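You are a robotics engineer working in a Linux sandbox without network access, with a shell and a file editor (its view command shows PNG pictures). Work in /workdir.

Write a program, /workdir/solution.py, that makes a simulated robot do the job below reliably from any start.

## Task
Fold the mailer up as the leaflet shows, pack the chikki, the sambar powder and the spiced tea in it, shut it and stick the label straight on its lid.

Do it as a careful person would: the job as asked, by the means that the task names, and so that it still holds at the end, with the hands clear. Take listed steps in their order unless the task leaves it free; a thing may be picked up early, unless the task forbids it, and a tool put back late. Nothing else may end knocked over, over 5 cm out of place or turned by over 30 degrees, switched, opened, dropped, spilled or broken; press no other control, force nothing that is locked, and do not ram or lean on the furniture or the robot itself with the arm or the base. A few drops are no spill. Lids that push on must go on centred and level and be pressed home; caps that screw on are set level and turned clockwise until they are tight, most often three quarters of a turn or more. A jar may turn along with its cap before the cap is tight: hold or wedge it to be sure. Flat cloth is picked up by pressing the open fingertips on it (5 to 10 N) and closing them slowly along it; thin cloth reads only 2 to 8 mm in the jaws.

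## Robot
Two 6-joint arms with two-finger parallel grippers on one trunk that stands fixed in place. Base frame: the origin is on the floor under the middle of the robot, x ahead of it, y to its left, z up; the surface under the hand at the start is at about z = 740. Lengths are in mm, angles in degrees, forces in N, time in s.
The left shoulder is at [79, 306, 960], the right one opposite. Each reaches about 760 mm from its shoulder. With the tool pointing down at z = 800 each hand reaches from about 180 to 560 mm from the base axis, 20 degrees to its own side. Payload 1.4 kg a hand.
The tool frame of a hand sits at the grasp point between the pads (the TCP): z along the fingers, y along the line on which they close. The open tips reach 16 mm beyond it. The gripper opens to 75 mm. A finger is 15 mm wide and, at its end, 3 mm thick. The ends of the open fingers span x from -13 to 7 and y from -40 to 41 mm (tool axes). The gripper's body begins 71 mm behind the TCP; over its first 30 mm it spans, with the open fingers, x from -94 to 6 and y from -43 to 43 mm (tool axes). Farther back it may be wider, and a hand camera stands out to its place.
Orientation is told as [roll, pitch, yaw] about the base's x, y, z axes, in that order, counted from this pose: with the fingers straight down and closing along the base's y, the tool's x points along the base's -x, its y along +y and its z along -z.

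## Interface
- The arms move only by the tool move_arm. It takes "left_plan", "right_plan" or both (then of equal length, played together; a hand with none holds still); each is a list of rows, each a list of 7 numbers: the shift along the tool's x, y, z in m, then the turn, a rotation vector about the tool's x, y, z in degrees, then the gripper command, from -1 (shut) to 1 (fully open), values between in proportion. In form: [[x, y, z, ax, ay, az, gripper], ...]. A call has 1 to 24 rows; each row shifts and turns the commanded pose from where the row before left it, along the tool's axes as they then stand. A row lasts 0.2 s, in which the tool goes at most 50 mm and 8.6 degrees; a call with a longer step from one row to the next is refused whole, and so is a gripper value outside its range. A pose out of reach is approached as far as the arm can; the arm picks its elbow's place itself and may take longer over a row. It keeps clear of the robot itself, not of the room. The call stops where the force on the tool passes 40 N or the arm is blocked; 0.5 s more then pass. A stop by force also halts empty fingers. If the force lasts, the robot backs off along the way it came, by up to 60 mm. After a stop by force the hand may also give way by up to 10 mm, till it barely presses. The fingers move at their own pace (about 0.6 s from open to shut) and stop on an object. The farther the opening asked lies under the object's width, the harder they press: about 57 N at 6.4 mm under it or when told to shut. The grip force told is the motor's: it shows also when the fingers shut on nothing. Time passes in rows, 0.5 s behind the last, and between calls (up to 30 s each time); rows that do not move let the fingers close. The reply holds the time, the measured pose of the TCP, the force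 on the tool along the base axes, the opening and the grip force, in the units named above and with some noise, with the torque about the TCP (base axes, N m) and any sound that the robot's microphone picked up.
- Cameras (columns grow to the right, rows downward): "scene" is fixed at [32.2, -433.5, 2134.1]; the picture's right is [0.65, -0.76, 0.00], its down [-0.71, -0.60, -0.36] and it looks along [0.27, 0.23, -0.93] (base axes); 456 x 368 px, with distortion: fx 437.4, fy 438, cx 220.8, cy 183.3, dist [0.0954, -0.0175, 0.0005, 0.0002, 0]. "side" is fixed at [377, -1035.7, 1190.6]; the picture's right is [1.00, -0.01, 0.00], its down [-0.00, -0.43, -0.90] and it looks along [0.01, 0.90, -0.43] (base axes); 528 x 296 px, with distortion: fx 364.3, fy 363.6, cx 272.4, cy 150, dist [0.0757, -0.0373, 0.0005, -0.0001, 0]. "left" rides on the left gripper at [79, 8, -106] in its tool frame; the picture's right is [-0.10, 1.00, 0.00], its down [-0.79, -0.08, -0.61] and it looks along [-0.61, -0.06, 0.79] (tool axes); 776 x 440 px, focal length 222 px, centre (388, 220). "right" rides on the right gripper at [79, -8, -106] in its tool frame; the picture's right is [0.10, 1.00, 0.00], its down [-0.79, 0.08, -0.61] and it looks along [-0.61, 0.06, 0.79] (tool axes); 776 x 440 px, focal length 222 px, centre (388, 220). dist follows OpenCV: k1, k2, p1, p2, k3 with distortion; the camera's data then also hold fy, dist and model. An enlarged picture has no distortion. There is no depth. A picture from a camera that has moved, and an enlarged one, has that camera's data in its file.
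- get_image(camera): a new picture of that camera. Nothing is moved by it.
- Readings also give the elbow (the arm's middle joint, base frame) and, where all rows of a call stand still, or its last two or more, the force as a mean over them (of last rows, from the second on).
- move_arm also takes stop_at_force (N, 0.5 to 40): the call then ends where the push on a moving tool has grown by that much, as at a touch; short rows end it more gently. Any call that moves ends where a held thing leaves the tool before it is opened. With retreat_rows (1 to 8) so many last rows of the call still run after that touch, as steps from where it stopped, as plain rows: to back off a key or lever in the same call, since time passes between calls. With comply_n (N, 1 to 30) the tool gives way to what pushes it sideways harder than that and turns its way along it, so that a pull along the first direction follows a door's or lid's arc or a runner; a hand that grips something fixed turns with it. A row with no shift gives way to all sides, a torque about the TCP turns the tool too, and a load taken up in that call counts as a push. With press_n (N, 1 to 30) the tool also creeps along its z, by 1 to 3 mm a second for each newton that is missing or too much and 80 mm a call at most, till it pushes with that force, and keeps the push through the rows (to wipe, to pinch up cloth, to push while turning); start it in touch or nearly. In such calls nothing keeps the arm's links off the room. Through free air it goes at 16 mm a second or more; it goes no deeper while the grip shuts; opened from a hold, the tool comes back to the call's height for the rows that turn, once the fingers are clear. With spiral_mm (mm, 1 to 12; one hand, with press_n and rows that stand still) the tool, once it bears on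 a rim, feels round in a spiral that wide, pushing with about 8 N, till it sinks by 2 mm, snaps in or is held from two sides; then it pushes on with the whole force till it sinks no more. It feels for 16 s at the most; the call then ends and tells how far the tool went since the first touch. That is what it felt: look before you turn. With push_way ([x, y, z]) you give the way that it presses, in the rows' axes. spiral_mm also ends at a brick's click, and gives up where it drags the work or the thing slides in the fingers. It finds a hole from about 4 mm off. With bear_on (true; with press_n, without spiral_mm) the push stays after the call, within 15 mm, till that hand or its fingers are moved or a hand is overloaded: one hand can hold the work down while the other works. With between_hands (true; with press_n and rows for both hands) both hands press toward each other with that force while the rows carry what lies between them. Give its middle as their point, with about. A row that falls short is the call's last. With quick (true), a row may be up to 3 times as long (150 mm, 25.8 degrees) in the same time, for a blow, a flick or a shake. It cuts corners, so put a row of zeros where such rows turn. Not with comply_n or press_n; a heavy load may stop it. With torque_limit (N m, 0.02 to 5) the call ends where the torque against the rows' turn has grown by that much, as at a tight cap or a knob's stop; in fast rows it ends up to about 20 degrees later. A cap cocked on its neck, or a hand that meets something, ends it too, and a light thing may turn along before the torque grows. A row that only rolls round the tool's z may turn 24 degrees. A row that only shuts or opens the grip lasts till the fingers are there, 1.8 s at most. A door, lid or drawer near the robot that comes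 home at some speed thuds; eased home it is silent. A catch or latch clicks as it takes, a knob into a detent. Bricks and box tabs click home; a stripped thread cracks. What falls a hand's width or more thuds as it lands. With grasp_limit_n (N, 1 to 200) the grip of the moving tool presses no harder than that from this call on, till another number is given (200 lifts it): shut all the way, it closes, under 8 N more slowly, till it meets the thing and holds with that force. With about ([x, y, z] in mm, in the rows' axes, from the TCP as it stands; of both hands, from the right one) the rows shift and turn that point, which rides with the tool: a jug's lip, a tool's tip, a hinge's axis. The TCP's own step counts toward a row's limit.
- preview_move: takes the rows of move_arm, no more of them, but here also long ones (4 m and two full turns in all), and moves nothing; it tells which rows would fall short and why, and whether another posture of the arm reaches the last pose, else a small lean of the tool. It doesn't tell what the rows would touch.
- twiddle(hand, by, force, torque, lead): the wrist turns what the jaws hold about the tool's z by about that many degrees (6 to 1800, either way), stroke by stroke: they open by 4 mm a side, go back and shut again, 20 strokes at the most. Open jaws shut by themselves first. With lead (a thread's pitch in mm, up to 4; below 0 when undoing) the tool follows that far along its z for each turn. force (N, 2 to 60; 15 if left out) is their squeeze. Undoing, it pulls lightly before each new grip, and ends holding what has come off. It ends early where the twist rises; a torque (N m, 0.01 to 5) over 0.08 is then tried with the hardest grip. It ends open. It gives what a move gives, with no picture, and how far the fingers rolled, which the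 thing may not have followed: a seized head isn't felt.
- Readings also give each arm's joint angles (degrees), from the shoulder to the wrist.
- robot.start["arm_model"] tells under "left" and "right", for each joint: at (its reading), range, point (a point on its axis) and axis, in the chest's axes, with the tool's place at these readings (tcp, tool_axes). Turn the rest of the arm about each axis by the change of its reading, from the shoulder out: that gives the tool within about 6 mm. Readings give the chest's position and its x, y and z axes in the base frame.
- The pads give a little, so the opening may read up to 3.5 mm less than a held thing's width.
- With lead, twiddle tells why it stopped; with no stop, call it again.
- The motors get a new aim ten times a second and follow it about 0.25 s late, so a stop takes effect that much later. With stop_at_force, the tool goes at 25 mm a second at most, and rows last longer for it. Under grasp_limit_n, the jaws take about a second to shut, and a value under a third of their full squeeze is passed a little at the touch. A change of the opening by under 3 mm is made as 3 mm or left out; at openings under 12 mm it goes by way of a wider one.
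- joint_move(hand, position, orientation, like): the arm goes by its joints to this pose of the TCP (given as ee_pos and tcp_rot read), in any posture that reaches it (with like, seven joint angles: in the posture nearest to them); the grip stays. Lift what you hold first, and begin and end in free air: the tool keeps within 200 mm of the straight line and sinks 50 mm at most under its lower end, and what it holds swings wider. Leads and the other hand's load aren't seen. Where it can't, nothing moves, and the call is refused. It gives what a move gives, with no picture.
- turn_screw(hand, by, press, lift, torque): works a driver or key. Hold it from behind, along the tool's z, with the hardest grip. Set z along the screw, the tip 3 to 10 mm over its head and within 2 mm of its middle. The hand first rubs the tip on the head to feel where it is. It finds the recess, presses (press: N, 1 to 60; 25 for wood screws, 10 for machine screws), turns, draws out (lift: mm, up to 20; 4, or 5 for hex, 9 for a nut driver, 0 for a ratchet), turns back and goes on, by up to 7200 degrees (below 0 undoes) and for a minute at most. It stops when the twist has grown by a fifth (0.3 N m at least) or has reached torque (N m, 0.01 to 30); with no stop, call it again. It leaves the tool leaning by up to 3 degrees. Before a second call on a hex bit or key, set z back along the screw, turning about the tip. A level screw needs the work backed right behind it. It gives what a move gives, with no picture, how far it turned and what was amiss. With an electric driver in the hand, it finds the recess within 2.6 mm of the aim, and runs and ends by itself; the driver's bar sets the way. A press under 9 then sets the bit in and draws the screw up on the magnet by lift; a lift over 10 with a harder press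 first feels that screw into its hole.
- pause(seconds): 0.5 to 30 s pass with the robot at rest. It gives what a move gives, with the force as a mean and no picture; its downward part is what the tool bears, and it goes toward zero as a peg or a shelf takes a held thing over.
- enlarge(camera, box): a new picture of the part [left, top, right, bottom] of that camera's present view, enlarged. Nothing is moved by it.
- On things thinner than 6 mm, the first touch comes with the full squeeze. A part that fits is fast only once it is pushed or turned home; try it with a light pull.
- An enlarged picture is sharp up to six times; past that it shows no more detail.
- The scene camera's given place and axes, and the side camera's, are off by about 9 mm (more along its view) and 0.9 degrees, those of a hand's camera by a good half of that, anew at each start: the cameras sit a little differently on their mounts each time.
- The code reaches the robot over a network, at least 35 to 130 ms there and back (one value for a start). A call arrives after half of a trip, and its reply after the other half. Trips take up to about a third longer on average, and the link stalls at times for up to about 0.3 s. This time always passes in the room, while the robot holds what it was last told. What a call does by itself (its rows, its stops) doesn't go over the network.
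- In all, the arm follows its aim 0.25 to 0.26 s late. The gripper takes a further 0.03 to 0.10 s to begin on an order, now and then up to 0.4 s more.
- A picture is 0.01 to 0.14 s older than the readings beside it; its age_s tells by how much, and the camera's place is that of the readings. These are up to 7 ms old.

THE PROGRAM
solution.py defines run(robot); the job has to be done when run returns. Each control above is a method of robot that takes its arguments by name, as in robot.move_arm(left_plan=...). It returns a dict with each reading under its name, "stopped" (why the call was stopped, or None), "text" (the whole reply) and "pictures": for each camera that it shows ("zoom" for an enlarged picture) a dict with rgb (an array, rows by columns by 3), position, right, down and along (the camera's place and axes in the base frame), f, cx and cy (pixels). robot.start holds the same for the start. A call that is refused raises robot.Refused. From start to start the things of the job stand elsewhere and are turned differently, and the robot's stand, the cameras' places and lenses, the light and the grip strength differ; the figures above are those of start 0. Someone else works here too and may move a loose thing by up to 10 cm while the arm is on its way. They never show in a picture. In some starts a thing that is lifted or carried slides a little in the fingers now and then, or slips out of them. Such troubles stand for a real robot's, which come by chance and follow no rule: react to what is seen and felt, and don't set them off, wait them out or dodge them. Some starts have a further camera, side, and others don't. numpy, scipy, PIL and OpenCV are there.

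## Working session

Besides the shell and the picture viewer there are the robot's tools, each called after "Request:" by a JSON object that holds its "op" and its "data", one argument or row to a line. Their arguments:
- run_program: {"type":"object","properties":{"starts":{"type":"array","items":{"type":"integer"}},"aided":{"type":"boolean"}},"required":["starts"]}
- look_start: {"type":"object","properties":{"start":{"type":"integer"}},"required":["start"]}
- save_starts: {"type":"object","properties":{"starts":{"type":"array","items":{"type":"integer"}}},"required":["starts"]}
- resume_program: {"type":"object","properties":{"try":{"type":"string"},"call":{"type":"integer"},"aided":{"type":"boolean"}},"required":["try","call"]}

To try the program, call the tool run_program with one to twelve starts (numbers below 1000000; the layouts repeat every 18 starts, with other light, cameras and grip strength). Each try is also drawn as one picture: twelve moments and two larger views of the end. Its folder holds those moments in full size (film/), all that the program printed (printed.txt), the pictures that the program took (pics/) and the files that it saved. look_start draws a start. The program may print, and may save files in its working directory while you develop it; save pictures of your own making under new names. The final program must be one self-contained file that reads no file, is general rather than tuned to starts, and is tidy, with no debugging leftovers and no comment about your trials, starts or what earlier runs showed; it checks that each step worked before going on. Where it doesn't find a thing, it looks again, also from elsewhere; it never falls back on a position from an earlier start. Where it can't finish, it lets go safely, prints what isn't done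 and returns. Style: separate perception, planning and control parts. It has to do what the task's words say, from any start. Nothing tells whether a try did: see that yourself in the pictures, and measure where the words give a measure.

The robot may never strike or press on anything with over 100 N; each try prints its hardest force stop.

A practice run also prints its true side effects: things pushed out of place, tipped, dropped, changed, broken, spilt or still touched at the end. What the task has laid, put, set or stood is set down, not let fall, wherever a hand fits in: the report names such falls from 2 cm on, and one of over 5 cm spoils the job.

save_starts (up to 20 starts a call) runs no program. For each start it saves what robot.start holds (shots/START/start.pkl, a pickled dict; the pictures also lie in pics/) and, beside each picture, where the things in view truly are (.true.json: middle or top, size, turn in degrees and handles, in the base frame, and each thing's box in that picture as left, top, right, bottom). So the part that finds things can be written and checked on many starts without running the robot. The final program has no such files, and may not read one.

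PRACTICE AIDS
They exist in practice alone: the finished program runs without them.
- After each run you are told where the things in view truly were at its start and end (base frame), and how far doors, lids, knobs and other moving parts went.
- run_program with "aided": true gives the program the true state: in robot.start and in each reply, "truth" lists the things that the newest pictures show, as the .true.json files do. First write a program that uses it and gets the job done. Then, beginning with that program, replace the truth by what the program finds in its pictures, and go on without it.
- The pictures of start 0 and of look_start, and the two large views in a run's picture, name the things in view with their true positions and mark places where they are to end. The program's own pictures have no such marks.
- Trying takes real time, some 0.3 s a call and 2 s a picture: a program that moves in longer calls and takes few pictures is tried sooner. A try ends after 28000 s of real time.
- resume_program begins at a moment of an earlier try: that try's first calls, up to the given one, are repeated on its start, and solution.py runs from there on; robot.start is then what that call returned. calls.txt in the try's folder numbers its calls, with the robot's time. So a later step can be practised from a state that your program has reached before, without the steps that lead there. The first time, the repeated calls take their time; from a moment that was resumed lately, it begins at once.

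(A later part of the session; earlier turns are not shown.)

View /workdir/viz/leaf.png

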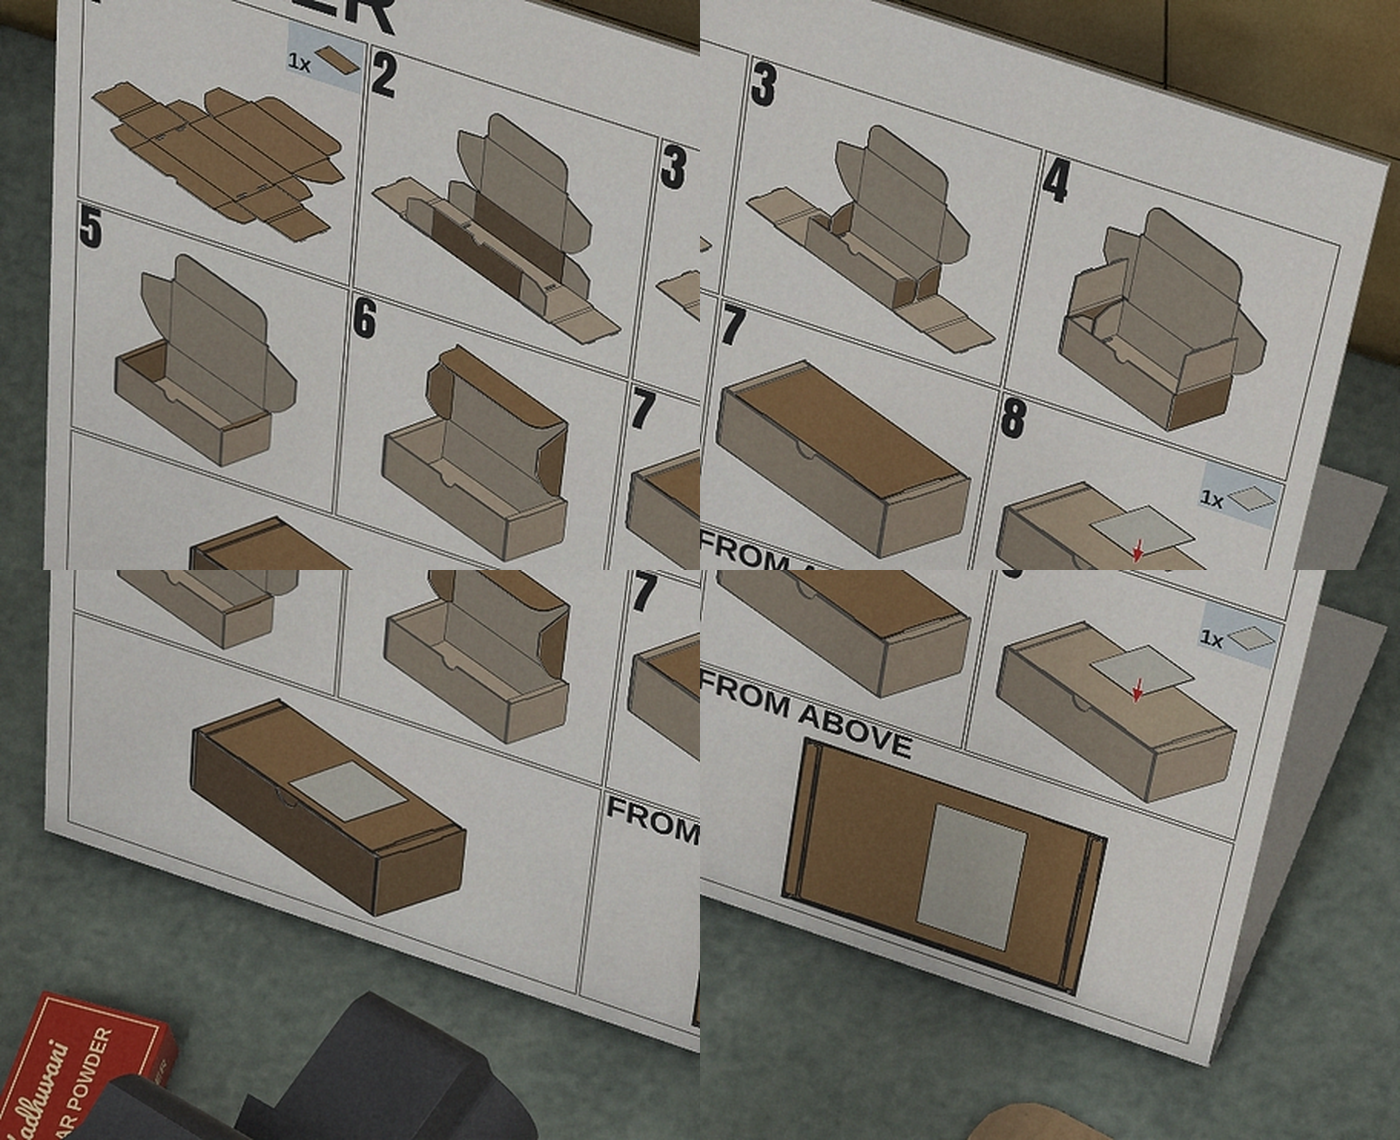

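```bash
cd /workdir; cat > dev/truth.py <<'EOF'
import json,os,numpy as np
def things(s):
    seen={}
    for c in ['scene','right','left','side']:
        f='/workdir/shots/%d/pics/000_%s.true.json'%(s,c)
        if not os.path.exists(f): continue
        for t in json.load(open(f))['things']: seen[t['name']]=t
    return seen
EOF
python3 -c "
import sys; sys.path.insert(0,'dev')
from truth import *
from collections import defaultdict
acc=defaultdict(lambda: defaultdict(list))
for s in range(18):
    T=things(s); m=T['mailer']; a=np.radians(m['yaw']); R=np.array([[np.cos(a),-np.sin(a),0],[np.sin(a),np.cos(a),0],[0,0,1]]); c=np.array(m['centre']); c[2]=740
    for n,t in T.items():
        if n.startswith('mailer'):
            for k in ['centre','pivot','top']:
                if k in t: acc[n][k].append((np.array(t[k])-c)@R)
            if 'handles' in t: acc[n]['h'].append((np.array(t['handles'][0])-c)@R)
            if 'axis' in t: acc[n]['ax'].append(np.array(t['axis'])@R)
np.set_printoptions(precision=1,suppress=True)
for n in sorted(acc): print(n,len(acc[n]['centre']),{k:np.mean(v,0).round(1).tolist() for k,v in acc[n].items() if len(v)})
print(set(n for s in range(18) for n in things(s)))
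import pickle
for s in range(18):
    d=pickle.load(open('shots/%d/start.pkl'%s,'rb')); print(s,d['left_ee_pos'],d['left_tcp_rot'],d['right_ee_pos'],d['right_tcp_rot'],d['chest position'],d['left_elbow'], d['pictures']['scene']['position'], d['pictures']['side']['position'], things(s)['mailer']['foot_top_z'])
"
```

```text
mailer 18 {'centre': [0.0, 0.0, 1.0]}
mailer back wall 13 {'centre': [-0.2, 90.5, 1.0], 'pivot': [0.0, 59.0, 1.0], 'ax': [1.0, -0.0, 0.0]}
mailer front wall 16 {'centre': [0.0, -90.3, 1.0], 'pivot': [0.0, -59.0, 1.0], 'ax': [-1.0, 0.0, 0.0]}
mailer inside 0 {'top': [0.1, 4.0, 3.0]}
mailer left back ear 12 {'centre': [-121.0, 89.3, 1.0], 'pivot': [-94.9, 91.2, 1.0], 'h': [-141.7, 85.4, 1.0], 'ax': [0.0, 1.0, 0.0]}
mailer left front ear 14 {'centre': [-121.3, -88.9, 1.0], 'pivot': [-94.8, -91.2, 1.0], 'h': [-142.0, -85.1, 1.0], 'ax': [0.0, 1.0, 0.0]}
mailer left inner wall 11 {'centre': [-199.1, -0.1, 1.0], 'pivot': [-167.9, -0.0, 1.0], 'h': [-222.3, -0.1, 1.0], 'ax': [0.0, 1.0, 0.0]}
mailer left lid wing 5 {'centre': [-110.4, 180.0, 1.0], 'pivot': [-87.1, 177.2, 1.0], 'h': [-132.9, 192.0, 1.0], 'ax': [0.0, 1.0, 0.0]}
mailer left outer wall 16 {'centre': [-130.1, -0.1, 1.0], 'pivot': [-98.2, -0.2, 1.0], 'ax': [0.0, 1.0, 0.0]}
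mailer left wall top 15 {'centre': [-164.8, -0.2, 1.0], 'pivot': [-161.2, -0.0, 1.0], 'ax': [0.0, 1.0, 0.0]}
mailer lid 3 {'centre': [-1.1, 179.3, 1.0], 'pivot': [-0.1, 121.7, 1.0], 'ax': [1.0, 0.0, 0.0]}
mailer right back ear 8 {'centre': [120.9, 89.3, 1.0], 'pivot': [94.7, 91.3, 1.0], 'h': [141.8, 85.3, 1.0], 'ax': [0.0, -1.0, 0.0]}
mailer right front ear 15 {'centre': [121.1, -89.4, 1.0], 'pivot': [94.9, -91.3, 1.0], 'h': [141.8, -85.5, 1.0], 'ax': [-0.0, -1.0, 0.0]}
mailer right inner wall 13 {'centre': [199.2, -0.1, 1.0], 'pivot': [168.2, -0.2, 1.0], 'h': [222.4, 0.1, 1.0], 'ax': [-0.0, -1.0, 0.0]}
mailer right lid wing 3 {'centre': [110.1, 180.2, 1.0], 'pivot': [86.9, 178.0, 1.0], 'h': [132.8, 192.6, 1.0], 'ax': [-0.0, -1.0, 0.0]}
mailer right outer wall 16 {'centre': [130.1, -0.2, 1.1], 'pivot': [98.3, -0.1, 1.0], 'ax': [-0.0, -1.0, 0.0]}
mailer right wall top 12 {'centre': [165.0, -0.2, 1.0], 'pivot': [161.3, -0.2, 1.0], 'ax': [-0.0, -1.0, 0.0]}
mailer tuck flap 1 {'centre': [-2.0, 264.8, 1.0], 'pivot': [-1.8, 236.6, 1.0], 'h': [-2.3, 284.0, 1.0], 'ax': [1.0, 0.0, 0.0]}
{'mailer left lid wing', 'mailer inside', 'mailer right outer wall', 'mailer lid', 'label', 'sambar powder', 'mailer right inner wall', 'mailer tuck flap', 'mailer right back ear', 'mailer left outer wall', 'spiced tea', 'chikki', 'mailer left inner wall', 'mailer left front ear', 'mailer right lid wing', 'mailer right front ear', 'mailer front wall', 'mailer left wall top', 'mailer right wall top', 'label feeder', 'mailer left back ear', 'mailer', 'mailer back wall'}
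0 [302.3, 387.5, 952.8] [0.6, 0.5, 0.0] [304.5, -313.2, 955.2] [0.3, -0.1, 0.5] [-0.1, 0.0, 960.1] [108.0, 314.1, 1222.1] [  32.2 -433.5 2134.1] [  377.  -1035.7  1190.6] [740.0, 743.0]
1 [272.7, 25.8, 976.1] [-0.2, -0.4, -0.2] [304.7, -250.9, 955.2] [0.3, -0.1, -0.1] [-0.0, 0.1, 959.9] [143.1, 211.0, 1203.9] [ 212.5 -397.4 1780.4] [ 176.5  736.8 1059.7] [740.0, 743.0]
2 [327.9, 76.7, 954.3] [-0.3, -0.6, 0.0] [352.3, -176.8, 954.5] [0.2, 0.2, 0.1] [0.1, -0.2, 960.0] [165.0, 225.0, 1201.0] [ 564.7  494.5 2065.4] [  58.5 -368.4 2065.4] [740.0, 743.0]
3 [264.3, 63.6, 989.5] [0.3, -0.2, -0.2] [301.1, -254.8, 955.2] [0.3, 0.0, 0.0] [0.0, -0.1, 960.0] [126.0, 237.0, 1213.8] [ 574.   245.7 1768.7] [ 210.2  822.4 1124.3] [740.0, 743.0]
4 [323.2, 88.9, 954.4] [0.4, -0.1, 0.1] [354.6, -176.3, 954.2] [0.5, -0.3, 0.0] [-0.2, -0.0, 959.9] [160.0, 231.1, 1204.0] [ 134.8  413.7 2094. ] [ 325.1 -865.6 1151.5] [740.0, 743.0]
5 [361.7, 216.3, 954.4] [-0.1, 0.1, 0.0] [280.3, -441.0, 951.9] [-1.0, 0.1, -0.5] [0.1, -0.3, 960.0] [160.9, 276.0, 1210.0] [  64.4 -299.2 2145. ] [ 124.9  968.  1057.1] [740.0, 743.0]
6 [258.5, 85.6, 1014.7] [-0.3, 0.1, -0.1] [312.6, -114.2, 996.2] [0.1, 0.5, 0.2] [-0.1, 0.2, 960.1] [115.1, 251.0, 1219.0] [ 150.   333.4 1766.5] [ 267.   942.7 1055.6] [740.0, 743.0]
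7 [301.9, 140.8, 955.0] [0.7, 0.6, -0.1] [260.0, -469.5, 1014.0] [-0.7, -0.3, -0.1] [0.2, -0.1, 960.0] [130.0, 261.1, 1217.2] [ 154.6 -590.  1622.5] [ 276.8  794.1 1238.1] [740.0, 743.0]
8 [273.8, 6.1, 955.9] [-0.1, -0.4, -0.2] [325.0, -224.1, 955.0] [0.3, 0.0, 0.0] [-0.0, 0.0, 960.0] [149.9, 197.0, 1196.0] [ 549.9   27.7 2165.6] [ 125.1 -892.2 1259.2] [740.0, 743.0]
9 [365.5, 231.7, 954.5] [-0.2, 0.3, 0.0] [276.1, -447.6, 979.2] [-0.8, 0.1, -0.1] [-0.1, 0.1, 960.1] [163.0, 280.0, 1210.0] [  60.  -125.2 2190.1] [  89.6  911.1 1148.7] [740.0, 743.0]
10 [300.6, 397.0, 954.3] [1.0, 0.2, 0.3] [322.6, -227.3, 1011.9] [0.3, 0.2, -0.1] [-0.1, -0.0, 960.0] [107.1, 316.1, 1221.9] [ 261.3  194.8 1814.3] [ 162.5 -960.8 1189.6] [740.0, 743.0]
11 [281.5, 182.8, 1014.3] [-0.2, -0.8, 0.0] [319.4, -102.1, 954.5] [0.1, -0.5, 0.1] [0.1, -0.0, 960.2] [93.8, 285.0, 1222.9] [ 689.3   30.4 2177.1] [ 291.7  992.8 1049.2] [740.0, 743.0]
12 [348.3, 184.1, 954.7] [-0.2, 0.3, 0.0] [268.7, -456.5, 954.0] [-0.9, 0.0, -0.2] [0.1, 0.0, 959.8] [156.0, 267.0, 1210.9] [ 257.8  -62.8 1846.8] [ 208.1  888.8 1205. ] [740.0, 743.0]
13 [327.1, 523.5, 955.1] [1.1, 0.1, 0.2] [305.3, -135.3, 1010.4] [0.2, 0.1, 0.1] [-0.1, 0.0, 960.0] [165.0, 373.9, 1201.0] [ 343.7  231.5 1848.7] [ 286.8 -805.8 1301.1] [740.0, 743.0]
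14 [272.9, 19.9, 956.0] [-0.2, -0.3, -0.2] [288.0, -269.9, 977.1] [0.3, -0.2, 0.0] [-0.0, -0.0, 960.0] [146.0, 207.0, 1201.0] [ 577.4  389.2 2125.2] [ -255.5 -1598.9  1268.4] [740.0, 743.0]
15 [310.9, 119.2, 955.2] [-0.2, 0.3, -0.2] [331.9, -516.5, 957.3] [-0.9, 0.0, -0.4] [-0.1, -0.0, 960.0] [141.0, 251.0, 1213.0] [ 203.8  305.6 1858.1] [ 205.3  947.4 1140.8] [740.0, 743.0]
16 [263.7, 71.3, 977.7] [-0.6, 0.4, -0.1] [366.4, -255.3, 954.3] [0.3, 0.1, 0.0] [0.1, 0.0, 960.1] [123.1, 243.0, 1215.9] [ 414.4  307.5 2222.8] [ 138.9 -952.3 1212.7] [740.0, 743.0]
17 [313.0, 114.2, 955.1] [-0.3, 0.1, -0.2] [304.9, -136.2, 955.1] [0.3, 0.1, 0.0] [-0.1, -0.1, 960.0] [143.9, 248.0, 1211.9] [  65.8 -333.6 2169.1] [  -21.3 -1201.8  1190.2] [740.0, 743.0]
```

View /workdir/runs/002_start9/film.png

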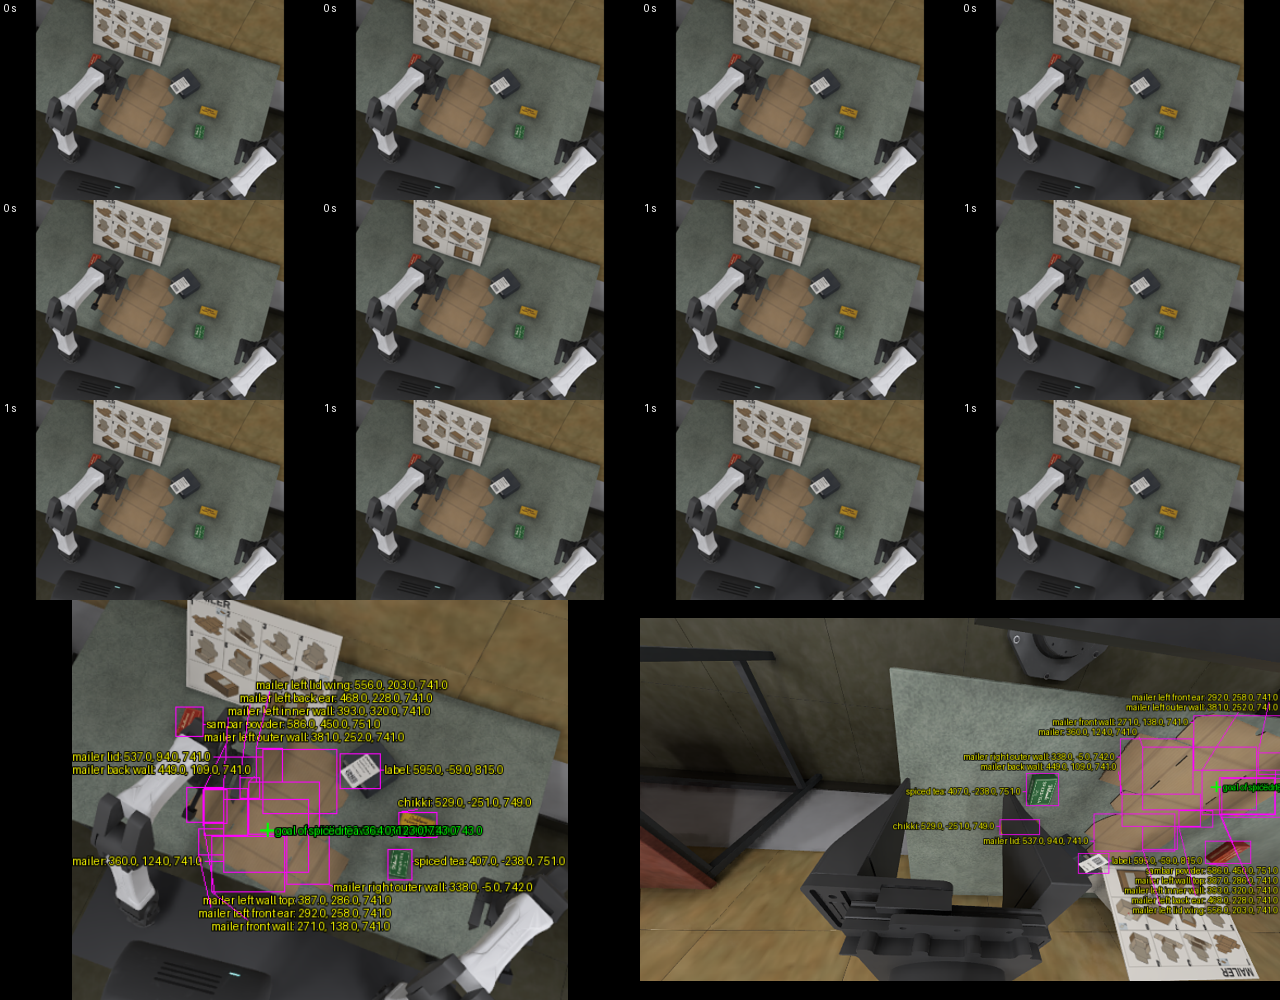

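```bash
cd /workdir; cat > solution.py <<'EOF'
import numpy as np, cv2
def proj(p,P):
    d=np.asarray(P,float)-p['position']; x=d@p['right']/(d@p['along']); y=d@p['down']/(d@p['along'])
    return np.array([p['f']*x+p['cx'],p['f']*y+p['cy']])
def zoom(robot,cam,P,w):
    p=robot.start['pictures'][cam]; u=proj(p,P); H,W=p['rgb'].shape[:2]; h=w*H/W
    l=np.clip(u[0]-w/2,0,W-w); t=np.clip(u[1]-h/2,0,H-h)
    return robot.enlarge(camera=cam, box=[int(l),int(t),int(l+w),int(t+h)])
def run(robot):
    a=np.radians(-80); R=np.array([[np.cos(a),-np.sin(a),0],[np.sin(a),np.cos(a),0],[0,0,1]]); c=np.array([480,123,743.])
    zoom(robot,'scene',c+R@[0,80,0],230)
    for q in ([-120,-40,0],[120,-40,0],[-90,190,0],[90,190,0]):
        zoom(robot,'scene',c+R@q,125)
    zoom(robot,'side',[672,-214,815],100)
    zoom(robot,'scene',[672,-214,815],76)
    zoom(robot,'side',[305,-135,1100],260)
    zoom(robot,'side',[305,-135,1040],130)
EOF
```

```text
(no output)
```

Request:
{"op": "run_program", "data": {
  "starts": [13]
}}

```text
start 13: the program ran to its end; ended at 1 s after 9 calls; force stops 0; side effects: none; picture: runs/003_start13/film.png
truly, at the start (base frame, mm): mailer middle [480.0, 123.0, 741.0], turned -80.0 degrees; chikki middle [467.0, -385.0, 749.0], turned -79.0 degrees; mailer inside top [484.0, 123.0, 743.0], turned -80.0 degrees; sambar powder middle [532.0, 389.0, 751.0], turned 172.0 degrees; spiced tea middle [414.0, -177.0, 751.0], turned 25.0 degrees; label middle [672.0, -214.0, 815.0], turned -94.0 degrees; mailer right front ear middle [413.0, -12.0, 741.0], turned to -0.0 degrees (shut 90.0, open 0.0); mailer left inner wall middle [446.0, 319.0, 741.0], turned to 0.0 degrees (shut 90.0, open 0.0); mailer right inner wall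 middle [514.0, -74.0, 741.0], turned to 0.0 degrees (shut 90.0, open 0.0); mailer right wall top middle [508.0, -40.0, 741.0], turned to 0.0 degrees (shut 90.0, open 0.0); mailer left wall top middle [452.0, 285.0, 741.0], turned to 0.0 degrees (shut 90.0, open 0.0); mailer right outer wall middle [502.0, -5.0, 741.0], turned to -0.0 degrees (shut 90.0, open 0.0); mailer front wall middle [391.0, 107.0, 741.0], turned to 0.0 degrees (shut 90.0, open 0.0); mailer left front ear middle [372.0, 227.0, 741.0], turned to -0.0 degrees (shut 90.0, open 0.0); mailer left outer wall middle [458.0, 251.0, 741.0], turned to -0.0 degrees (shut 90.0, open 0.0); mailer left back ear middle [547.0, 257.0, 741.0], turned to 0.0 degrees (shut 90.0, open 0.0)
truly, at the end (base frame, mm): mailer middle [480.0, 123.0, 741.0], turned -80.0 degrees; chikki middle [467.0, -385.0, 749.0], turned -79.0 degrees; mailer inside top [484.0, 123.0, 743.0], turned -80.0 degrees; sambar powder middle [532.0, 389.0, 751.0], turned 172.0 degrees; spiced tea middle [414.0, -177.0, 751.0], turned 25.0 degrees; label middle [672.0, -214.0, 815.0], turned -94.0 degrees; mailer right front ear middle [413.0, -12.0, 741.0], turned to -0.0 degrees (shut 90.0, open 0.0); mailer left inner wall middle [446.0, 319.0, 741.0], turned to 0.0 degrees (shut 90.0, open 0.0); mailer right inner wall middle [514.0, -74.0, 741.0], turned to 0.0 degrees (shut 90.0, open 0.0); mailer right wall top middle [508.0, -40.0, 741.0], turned to 0.0 degrees (shut 90.0, open 0.0); mailer left wall top middle [452.0, 285.0, 741.0], turned to 0.0 degrees (shut 90.0, open 0.0); mailer right outer wall middle [502.0, -5.0, 741.0], turned to -0.0 degrees (shut 90.0, open 0.0); mailer front wall middle [391.0, 107.0, 741.0], turned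 to 0.0 degrees (shut 90.0, open 0.0); mailer left front ear middle [372.0, 227.0, 741.0], turned to -0.0 degrees (shut 90.0, open 0.0); mailer left outer wall middle [458.0, 251.0, 741.0], turned to -0.0 degrees (shut 90.0, open 0.0); mailer left back ear middle [547.0, 257.0, 741.0], turned to 0.0 degrees (shut 90.0, open 0.0)
truly, parts that move: mailer right front ear turns from 90 (shut) to 0 (open) degrees: -0 at the start, -0 to -0 on the way, -0 at the end; mailer left inner wall turns from 90 (shut) to 0 (open) degrees: 0 at the start, 0 to 0 on the way, 0 at the end; mailer right inner wall turns from 90 (shut) to 0 (open) degrees: 0 at the start, 0 to 0 on the way, 0 at the end; mailer right wall top turns from 90 (shut) to 0 (open) degrees: 0 at the start, 0 to 0 on the way, 0 at the end; mailer left wall top turns from 90 (shut) to 0 (open) degrees: 0 at the start, 0 to 0 on the way, 0 at the end; mailer right outer wall turns from 90 (shut) to 0 (open) degrees: -0 at the start, -0 to -0 on the way, -0 at the end; mailer front wall turns from 90 (shut) to 0 (open) degrees: 0 at the start, 0 to 0 on the way, 0 at the end; mailer left front ear turns from 90 (shut) to 0 (open) degrees: -0 at the start, -0 to -0 on the way, -0 at the end
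```

```bash
cd /workdir; cat > dev/viz.py <<'EOF'
import json,glob,sys,numpy as np,cv2
from PIL import Image, ImageDraw
def load(f):
    p=json.load(open(f[:-4]+'.json')); p={k:(np.array(v) if isinstance(v,list) else v) for k,v in p.items()}
    p['rgb']=np.array(Image.open(f).convert('RGB')); return p
def proj(p,P):
    d=np.asarray(P,float)-p['position']; z=d@p['along']; x=d@p['right']/z; y=d@p['down']/z
    if 'dist' in p:
        k1,k2,p1,p2,k3=p['dist']; r=x*x+y*y; g=1+k1*r+k2*r*r+k3*r**3
        x,y=x*g+2*p1*x*y+p2*(r+2*x*x),y*g+p1*(r+2*y*y)+2*p2*x*y
    return np.stack([p['f']*x+p['cx'],p.get('fy',p['f'])*y+p['cy']],-1)
def montage(fs,out,cols=3,w=456,label=True):
    ims=[Image.open(f).convert('RGB') for f in fs]
    ims=[i.resize((w,int(i.size[1]*w/i.size[0])),Image.LANCZOS) for i in ims]
    rows=[ims[i:i+cols] for i in range(0,len(ims),cols)]
    H=sum(max(i.size[1] for i in r) for r in rows)
    m=Image.new('RGB',(w*min(cols,len(ims)),H)); y=0;k=0
    for r in rows:
        for j,i in enumerate(r):
            if label: ImageDraw.Draw(i).text((3,3),fs[k].split('/')[-1][:-4],fill=(255,255,0))
            m.paste(i,(j*w,y)); k+=1
        y+=max(i.size[1] for i in r)
    m.save(out)
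if __name__=='__main__':
    montage(sys.argv[4:],sys.argv[1],int(sys.argv[2]),int(sys.argv[3]))
EOF
python3 - <<'EOF'
import sys; sys.path.insert(0,'/workdir/dev')
from viz import *
d='/workdir/runs/003_start13/pics/'
a=np.radians(-80); R=np.array([[np.cos(a),-np.sin(a),0],[np.sin(a),np.cos(a),0],[0,0,1]]); c=np.array([480,123,743.])
s=2.4
X,Y=np.meshgrid(np.arange(-260,260,1/s),np.arange(320,-150,-1/s))
P=np.stack([X,Y,0*X],-1)@R.T+c
out=None
for k in range(1,6):
    p=load(d+'%03d_zoom.png'%k); u=proj(p,P).astype(np.float32)
    im=cv2.remap(p['rgb'],u[...,0],u[...,1],cv2.INTER_CUBIC)
    ok=(u[...,0]>1)&(u[...,1]>1)&(u[...,0]<p['rgb'].shape[1]-2)&(u[...,1]<p['rgb'].shape[0]-2)
    if out is None: out=im
    out[ok]=im[ok]
np.save('/workdir/viz/ortho.npy',out)
Image.fromarray(out).save('/workdir/viz/ortho.png')
montage([d+'%03d_zoom.png'%k for k in range(6,10)],'/workdir/viz/m.png',2,660)
EOF
```

```text
(no output)
```

View /workdir/viz/ortho.png

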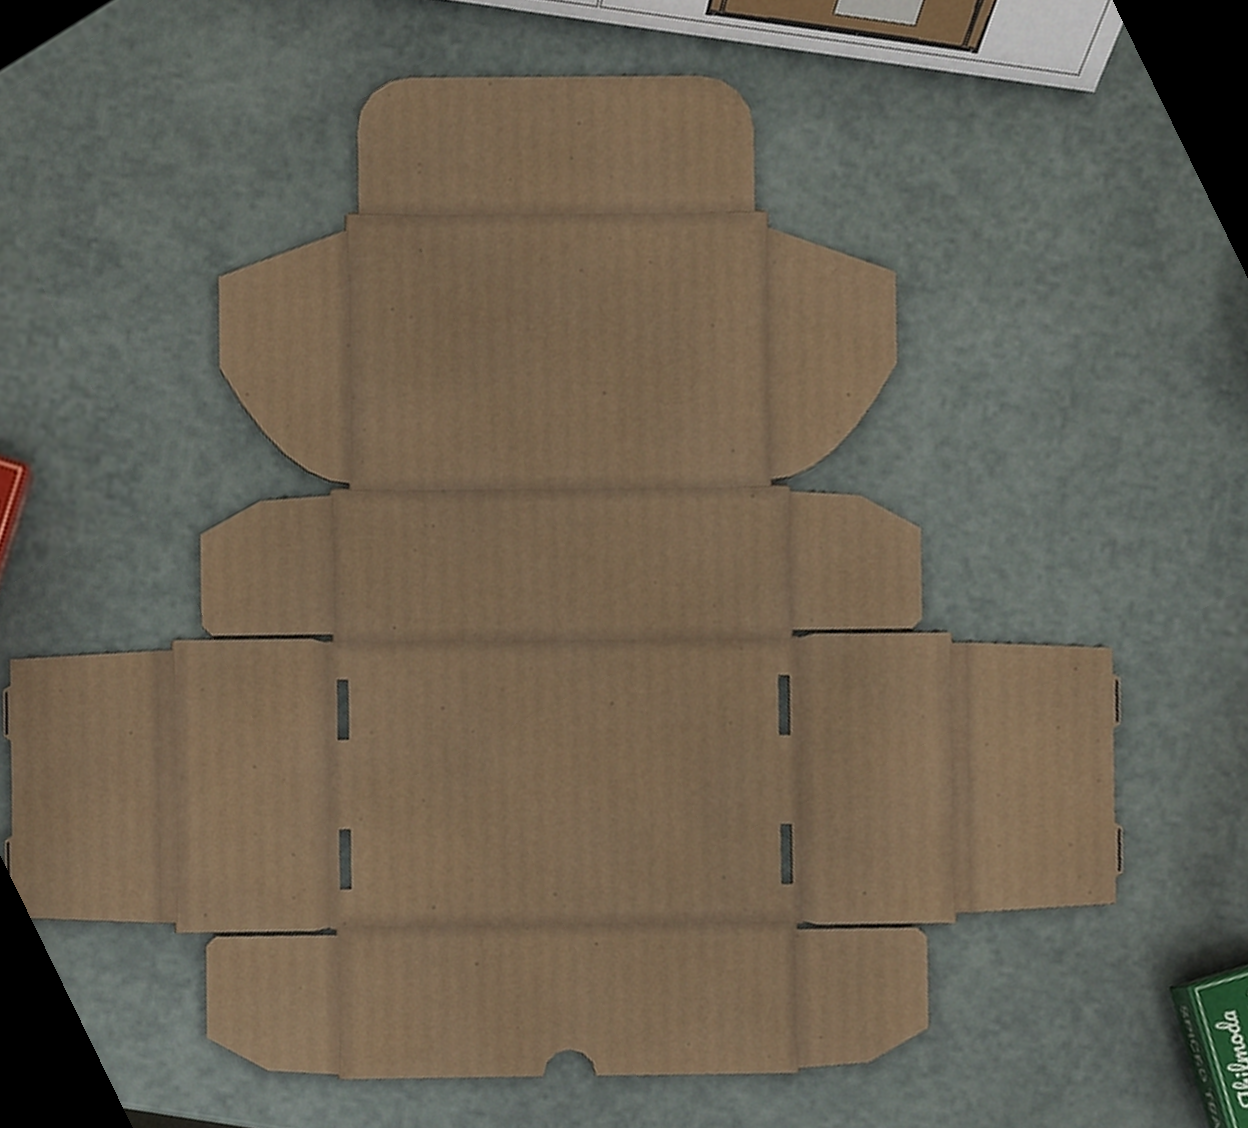

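View /workdir/viz/m.png

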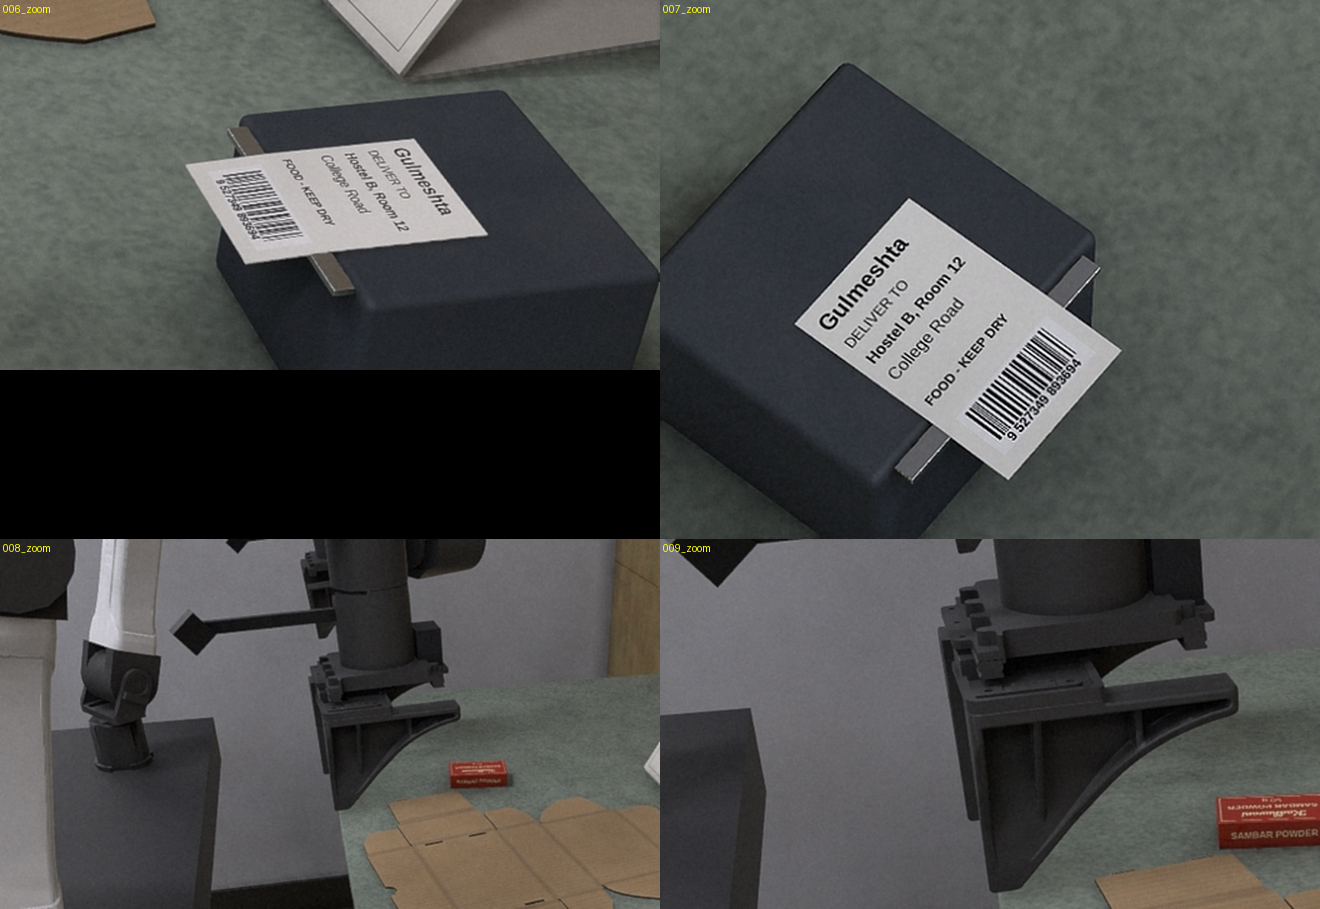

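```bash
cd /workdir; python3 - <<'EOF'
import sys; sys.path.insert(0,'/workdir/dev')
from viz import *
from truth import *
s=0.2
Y,X=np.meshgrid(np.arange(700,-700,-1/s),np.arange(1000,0,-1/s))
P=np.stack([X,Y,0*X+740],-1)
def px(q): return (int((700-q[1])*s),int((1000-q[0])*s))
tiles=[]
for k in range(18):
    p=load('shots/%d/pics/000_scene.png'%k); u=proj(p,P).astype(np.float32)
    im=cv2.remap(p['rgb'],u[...,0],u[...,1],cv2.INTER_LINEAR).copy()
    T=things(k)
    for n in ['mailer','chikki','sambar powder','spiced tea','label']:
        t=T[n]; a=np.radians(t['yaw']); R=np.array([[np.cos(a),-np.sin(a)],[np.sin(a),np.cos(a)]]); c=np.array(t['centre'][:2])
        w,h=t['size'][:2]
        pts=np.array([[w,h],[w,-h],[-w,-h],[-w,h]])/2
        if n=='mailer': pts=np.array([[150,-121],[150,-60],[230,-55],[230,55],[150,60],[140,215],[82,295],[-82,295],[-140,215],[-150,60],[-230,55],[-230,-55],[-150,-60],[-150,-121]])
        if n=='label': pts=np.array([[60,-21],[60,97],[-60,97],[-60,-21]])
        cv2.polylines(im,[np.array([px(c+R@q) for q in pts])],True,(255,255,0),1)
    for y in (300,-300): cv2.circle(im,px((60,y)),4,(255,0,0),-1)
    cv2.drawMarker(im,px((400,0)),(0,255,255),cv2.MARKER_CROSS,8)
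    cv2.putText(im,str(k),(3,14),0,0.5,(255,255,255),1)
    tiles.append(im)
tiles+= [0*tiles[0]]*2
Image.fromarray(np.vstack([np.hstack(tiles[i*5:i*5+5]) for i in range(4)])).save('viz/maps.png')
EOF
```

```text
(no output)
```

View /workdir/viz/maps.png

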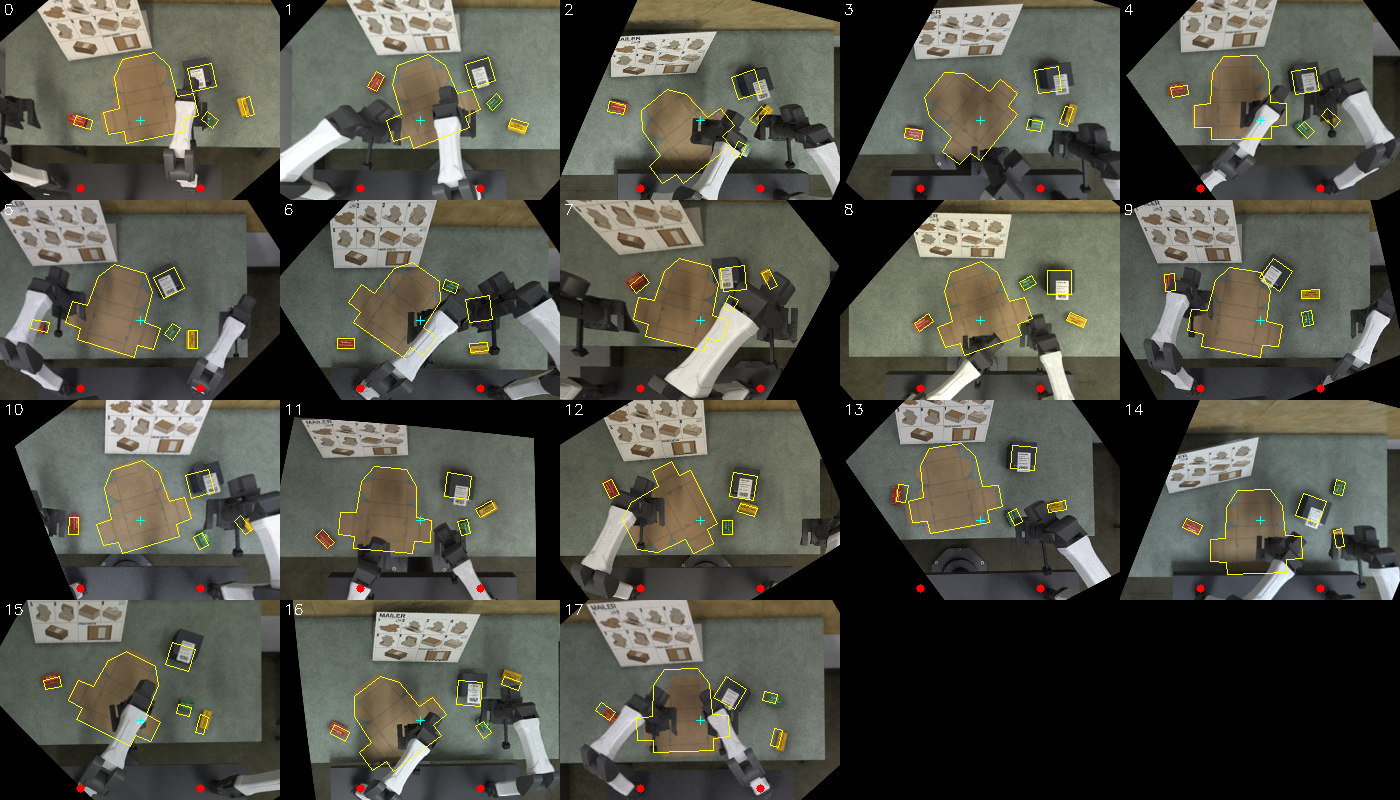

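```bash
cd /workdir; cat > dev/base0.py <<'EOF'
import numpy as np, cv2, pickle, time
from scipy.spatial.transform import Rotation as Rot
np.set_printoptions(precision=1,suppress=True,linewidth=160)
DOWN=np.diag([-1.,1.,-1.])
def rpy2R(a): return Rot.from_euler('xyz',a,degrees=True).as_matrix()@DOWN
def R2rpy(R): return Rot.from_matrix(R@DOWN).as_euler('xyz',degrees=True)
def rv(R): return Rot.from_matrix(R).as_rotvec(degrees=True)
def ex(v): return Rot.from_rotvec(v,degrees=True).as_matrix()
class H:
    def __init__(s,robot,side):
        s.side=side; s.robot=robot; s.read(robot.start); s.p=s.mp.copy(); s.R=s.mR.copy(); s.g=1
    def read(s,r):
        s.mp=np.array(r[s.side+'_ee_pos']); s.mR=rpy2R(r[s.side+'_tcp_rot']); s.f=np.array(r[s.side+'_wrist_force']); s.q=np.array(r[s.side+'_joint angles']); s.gap=r[s.side+'_finger_gap']
    def rows(s,p,R,g=None,step=40,turn=8,n=1):
        if g is not None: s.g=g
        w=rv(s.R.T@R); n=max(n,int(np.ceil(max(np.linalg.norm(p-s.p)/step,np.linalg.norm(w)/turn))))
        d=(p-s.p)/n; out=[]
        for i in range(n):
            out.append([*(s.R.T@d/1000),*(w/n),s.g]); s.p=s.p+d; s.R=s.R@ex(w/n)
        return [[float(x) for x in r] for r in out]
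    def go(s,p,R=None,g=None,step=40,turn=8,n=1,**kw):
        rows=s.rows(np.array(p,float),s.R if R is None else R,g,step,turn,n)
        for i in range(0,len(rows),24):
            r=s.robot.move_arm(**{s.side+'_plan':rows[i:i+24]},**kw); s.read(r)
        return r
    def show(s,t=''):
        print(t,s.side,'cmd',s.p,'err',s.mp-s.p,'rerr',rv(s.mR@s.R.T),'F',s.f,'q',s.q,'gap',s.gap)
EOF
cat dev/base0.py > solution.py; cat >> solution.py <<'EOF'
def run(robot):
    L=H(robot,'left'); Rr=H(robot,'right'); log=[]
    def rec(h,r):
        h.show(); log.append((h.side,h.p.copy(),h.R.copy(),{k:v for k,v in r.items() if k!='pictures'}))
    t=time.time()
    r=Rr.go([300,-350,960],DOWN); print(r['text']); print(r.keys(), r['pictures'].keys(), time.time()-t)
    for p,a in [([424,96,950],[0,0,0]),([424,96,850],[0,0,0]),([424,96,800],[0,0,0]),([424,106,800],[0,0,0]),([424,96,800],[0,0,0]),([434,96,800],[0,0,0]),([424,96,800],[0,0,0]),([424,96,810],[0,0,0]),([424,96,800],[0,0,0]),
        ([424,96,820],[0,0,45]),([424,96,820],[0,0,-45]),([424,96,820],[0,0,-90]),([424,96,820],[-30,0,0]),([424,96,820],[0,-30,0]),([424,96,820],[0,30,0]),([560,96,820],[0,0,0]),([330,96,820],[0,0,0]),([424,250,820],[0,0,0]),([424,-30,820],[0,0,0]),([300,380,950],[0,0,0])]:
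        r=L.go(p,rpy2R(a)); rec(L,r)
    print(time.time()-t)
    r=robot.pause(seconds=2); L.read(r); rec(L,r)
    print(robot.preview_move(left_plan=[[-0.5,0,0,0,0,0,1]]))
    pickle.dump(log,open('log.pkl','wb'))
EOF
```

```text
(no output)
```

Request:
{"op": "run_program", "data": {
  "starts": [4],
  "aided": true
}}

```text
start 4: the program ran to its end; ended at 35 s after 23 calls; force stops 0; side effects: none; picture: runs/004_start4/film.png
truly, at the start (base frame, mm): mailer middle [424.0, 96.0, 741.0], turned -89.0 degrees; chikki middle [410.0, -355.0, 749.0], turned -132.0 degrees; mailer inside top [428.0, 96.0, 743.0], turned -89.0 degrees; sambar powder middle [544.0, 401.0, 751.0], turned -81.0 degrees; spiced tea middle [351.0, -229.0, 751.0], turned -136.0 degrees; label middle [558.0, -235.0, 815.0], turned -80.0 degrees; mailer front wall middle [334.0, 94.0, 741.0], turned to 0.0 degrees (shut 90.0, open 0.0); mailer right inner wall middle [428.0, -103.0, 741.0], turned to 0.0 degrees (shut 90.0, open 0.0); mailer right front ear middle [338.0, -27.0, 741.0], turned to -0.0 degrees (shut 90.0, open 0.0); mailer left front ear middle [333.0, 215.0, 741.0], turned to -0.0 degrees (shut 90.0, open 0.0); mailer right wall top middle [428.0, -69.0, 741.0], turned to 0.0 degrees (shut 90.0, open 0.0); mailer right outer wall middle [427.0, -34.0, 741.0], turned to -0.0 degrees (shut 90.0, open 0.0); mailer left outer wall middle [422.0, 226.0, 741.0], turned to -0.0 degrees (shut 90.0, open 0.0); mailer back wall middle [515.0, 98.0, 741.0], turned to -0.0 degrees (shut 90.0, open 0.0); mailer left wall top middle [421.0, 260.0, 741.0], turned to 0.0 degrees (shut 90.0, open 0.0); label feeder middle [595.0, -228.0, 777.0], turned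 -80.0 degrees
truly, at the end (base frame, mm): mailer middle [424.0, 96.0, 741.0], turned -89.0 degrees; chikki middle [410.0, -355.0, 749.0], turned -132.0 degrees; mailer inside top [428.0, 96.0, 743.0], turned -89.0 degrees; sambar powder middle [544.0, 401.0, 751.0], turned -81.0 degrees; spiced tea middle [351.0, -229.0, 751.0], turned -136.0 degrees; label middle [558.0, -235.0, 815.0], turned -80.0 degrees; mailer left front ear middle [333.0, 215.0, 741.0], turned to -0.0 degrees (shut 90.0, open 0.0); mailer left inner wall middle [420.0, 295.0, 741.0], turned to 0.0 degrees (shut 90.0, open 0.0); mailer left wall top middle [421.0, 260.0, 741.0], turned to 0.0 degrees (shut 90.0, open 0.0); mailer left outer wall middle [422.0, 226.0, 741.0], turned to -0.0 degrees (shut 90.0, open 0.0); mailer right inner wall middle [428.0, -103.0, 741.0], turned to 0.0 degrees (shut 90.0, open 0.0); label feeder middle [595.0, -228.0, 777.0], turned -80.0 degrees; mailer right wall top middle [428.0, -69.0, 741.0], turned to 0.0 degrees (shut 90.0, open 0.0); mailer front wall middle [334.0, 94.0, 741.0], turned to 0.0 degrees (shut 90.0, open 0.0); mailer left back ear middle [511.0, 219.0, 741.0], turned to 0.0 degrees (shut 90.0, open 0.0); mailer right front ear middle [338.0, -27.0, 741.0], turned to -0.0 degrees (shut 90.0, open 0.0)
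truly, parts that move: mailer front wall turns from 90 (shut) to 0 (open) degrees: 0 at the start, 0 to 0 on the way, 0 at the end; mailer right inner wall turns from 90 (shut) to 0 (open) degrees: 0 at the start, 0 to 0 on the way, 0 at the end; mailer right front ear turns from 90 (shut) to 0 (open) degrees: -0 at the start, -0 to -0 on the way, -0 at the end; mailer left front ear turns from 90 (shut) to 0 (open) degrees: -0 at the start, -0 to -0 on the way, -0 at the end; mailer right wall top turns from 90 (shut) to 0 (open) degrees: 0 at the start, 0 to 0 on the way, 0 at the end; mailer right outer wall turns from 90 (shut) to 0 (open) degrees: -0 at the start, -0 to -0 on the way, -0 at the end; mailer left outer wall turns from 90 (shut) to 0 (open) degrees: -0 at the start, -0 to -0 on the way, -0 at the end; mailer back wall turns from 90 (shut) to 0 (open) degrees: -0 at the start, -0 to -0 on the way, -0 at the end
'name': 'mailer inside', 'top': [428.0, 96.0, 743.0], 'size': [152.0, 91.0], 'yaw': -89.0}, {'name': 'sambar powder', 'centre': [544.0, 401.0, 751.0], 'size': [85.0, 48.0, 22.0], 'yaw': -81.0, 'tilt': 0, 'foot_top_z': [740.0, 762.0]}, {'name': 'spiced tea', 'centre': [351.0, -229.0, 751.0], 'size': [70.0, 48.0, 22.0], 'yaw': -136.0, 'tilt': 0, 'foot_top_z': [740.0, 762.0]}, {'name': 'label', 'centre': [558.0, -235.0, 815.0], 'size': [60.0, 90.0, 0.0], 'yaw': -80.0, 'tilt': 0, 'foot_top_z': [814.0, 816.0]}, {'name': 'mailer left front ear', 'centre': [333.0, 215.0, 741.0], 'handles': [[336.0, 236.0, 741.0]], 'moves': 'turns', 'axis': [1.0, 0.02, 0.0], 'pivot': [331.0, 189.0, 741.0], 'now': -0.0, 'shut_open': [90.0, 0.0]}, {'name': 'mailer left inner wall', 'centre': [420.0, 295.0, 741.0], 'handles': [[420.0, 318.0, 741.0]], 'moves': 'turns', 'axis':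 [1.0, 0.02, 0.0], 'pivot': [421.0, 264.0, 741.0], 'now': 0.0, 'shut_open': [90.0, 0.0]}, {'name': 'mailer left wall top', 'centre': [421.0, 260.0, 741.0], 'moves': 'turns', 'axis': [1.0, 0.02, 0.0], 'pivot': [421.0, 257.0, 741.0], 'now': 0.0, 'shut_open': [90.0, 0.0]}, {'name': 'mailer left outer wall', 'centre': [422.0, 226.0, 741.0], 'moves': 'turns', 'axis': [1.0, 0.02, 0.0], 'pivot': [422.0, 194.0, 741.0], 'now': -0.0, 'shut_open': [90.0, 0.0]}, {'name': 'mailer right inner wall', 'centre': [428.0, -103.0, 741.0], 'handles': [[429.0, -127.0, 741.0]], 'moves': 'turns', 'axis': [-1.0, -0.02, 0.0], 'pivot': [428.0, -72.0, 741.0], 'now': 0.0, 'shut_open': [90.0, 0.0]}, {'name': 'label feeder', 'centre': [595.0, -228.0, 777.0], 'size': [120.0, 118.0, 75.0], 'yaw': -80.0, 'tilt': 0, 'foot_top_z': [740.0, 815.0]}, {'name': 'mailer right wall top', 'centre': [428.0, -69.0, 741.0], 'moves': 'turns', 'axis': [-1.0, -0.02, 0.0], 'pivot': [428.0, -66.0, 741.0], 'now': 0.0, 'shut_open': [90.0, 0.0]}, {'name': 'mailer front wall', 'centre': [334.0, 94.0, 741.0], 'moves': 'turns', 'axis': [-0.02, 1.0, 0.0], 'pivot': [365.0, 94.0, 741.0], 'now': 0.0, 'shut_open': [90.0, 0.0]}, {'name': 'mailer left back ear', 'centre': [511.0, 219.0, 741.0], 'handles': [[507.0, 239.0, 741.0]], 'moves': 'turns', 'axis': [1.0, 0.02, 0.0], 'pivot': [513.0, 192.0, 741.0], 'now': 0.0, 'shut_open': [90.0, 0.0]}, {'name': 'mailer right front ear', 'centre': [338.0, -27.0, 741.0], 'handles': [[342.0, -48.0, 741.0]], 'moves': 'turns', 'axis': [-1.0, -0.02, 0.0], 'pivot': [335.0, -1.0, 741.0], 'now': -0.0, 'shut_open': [90.0, 0.0]}], 'pictures': {}}
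```

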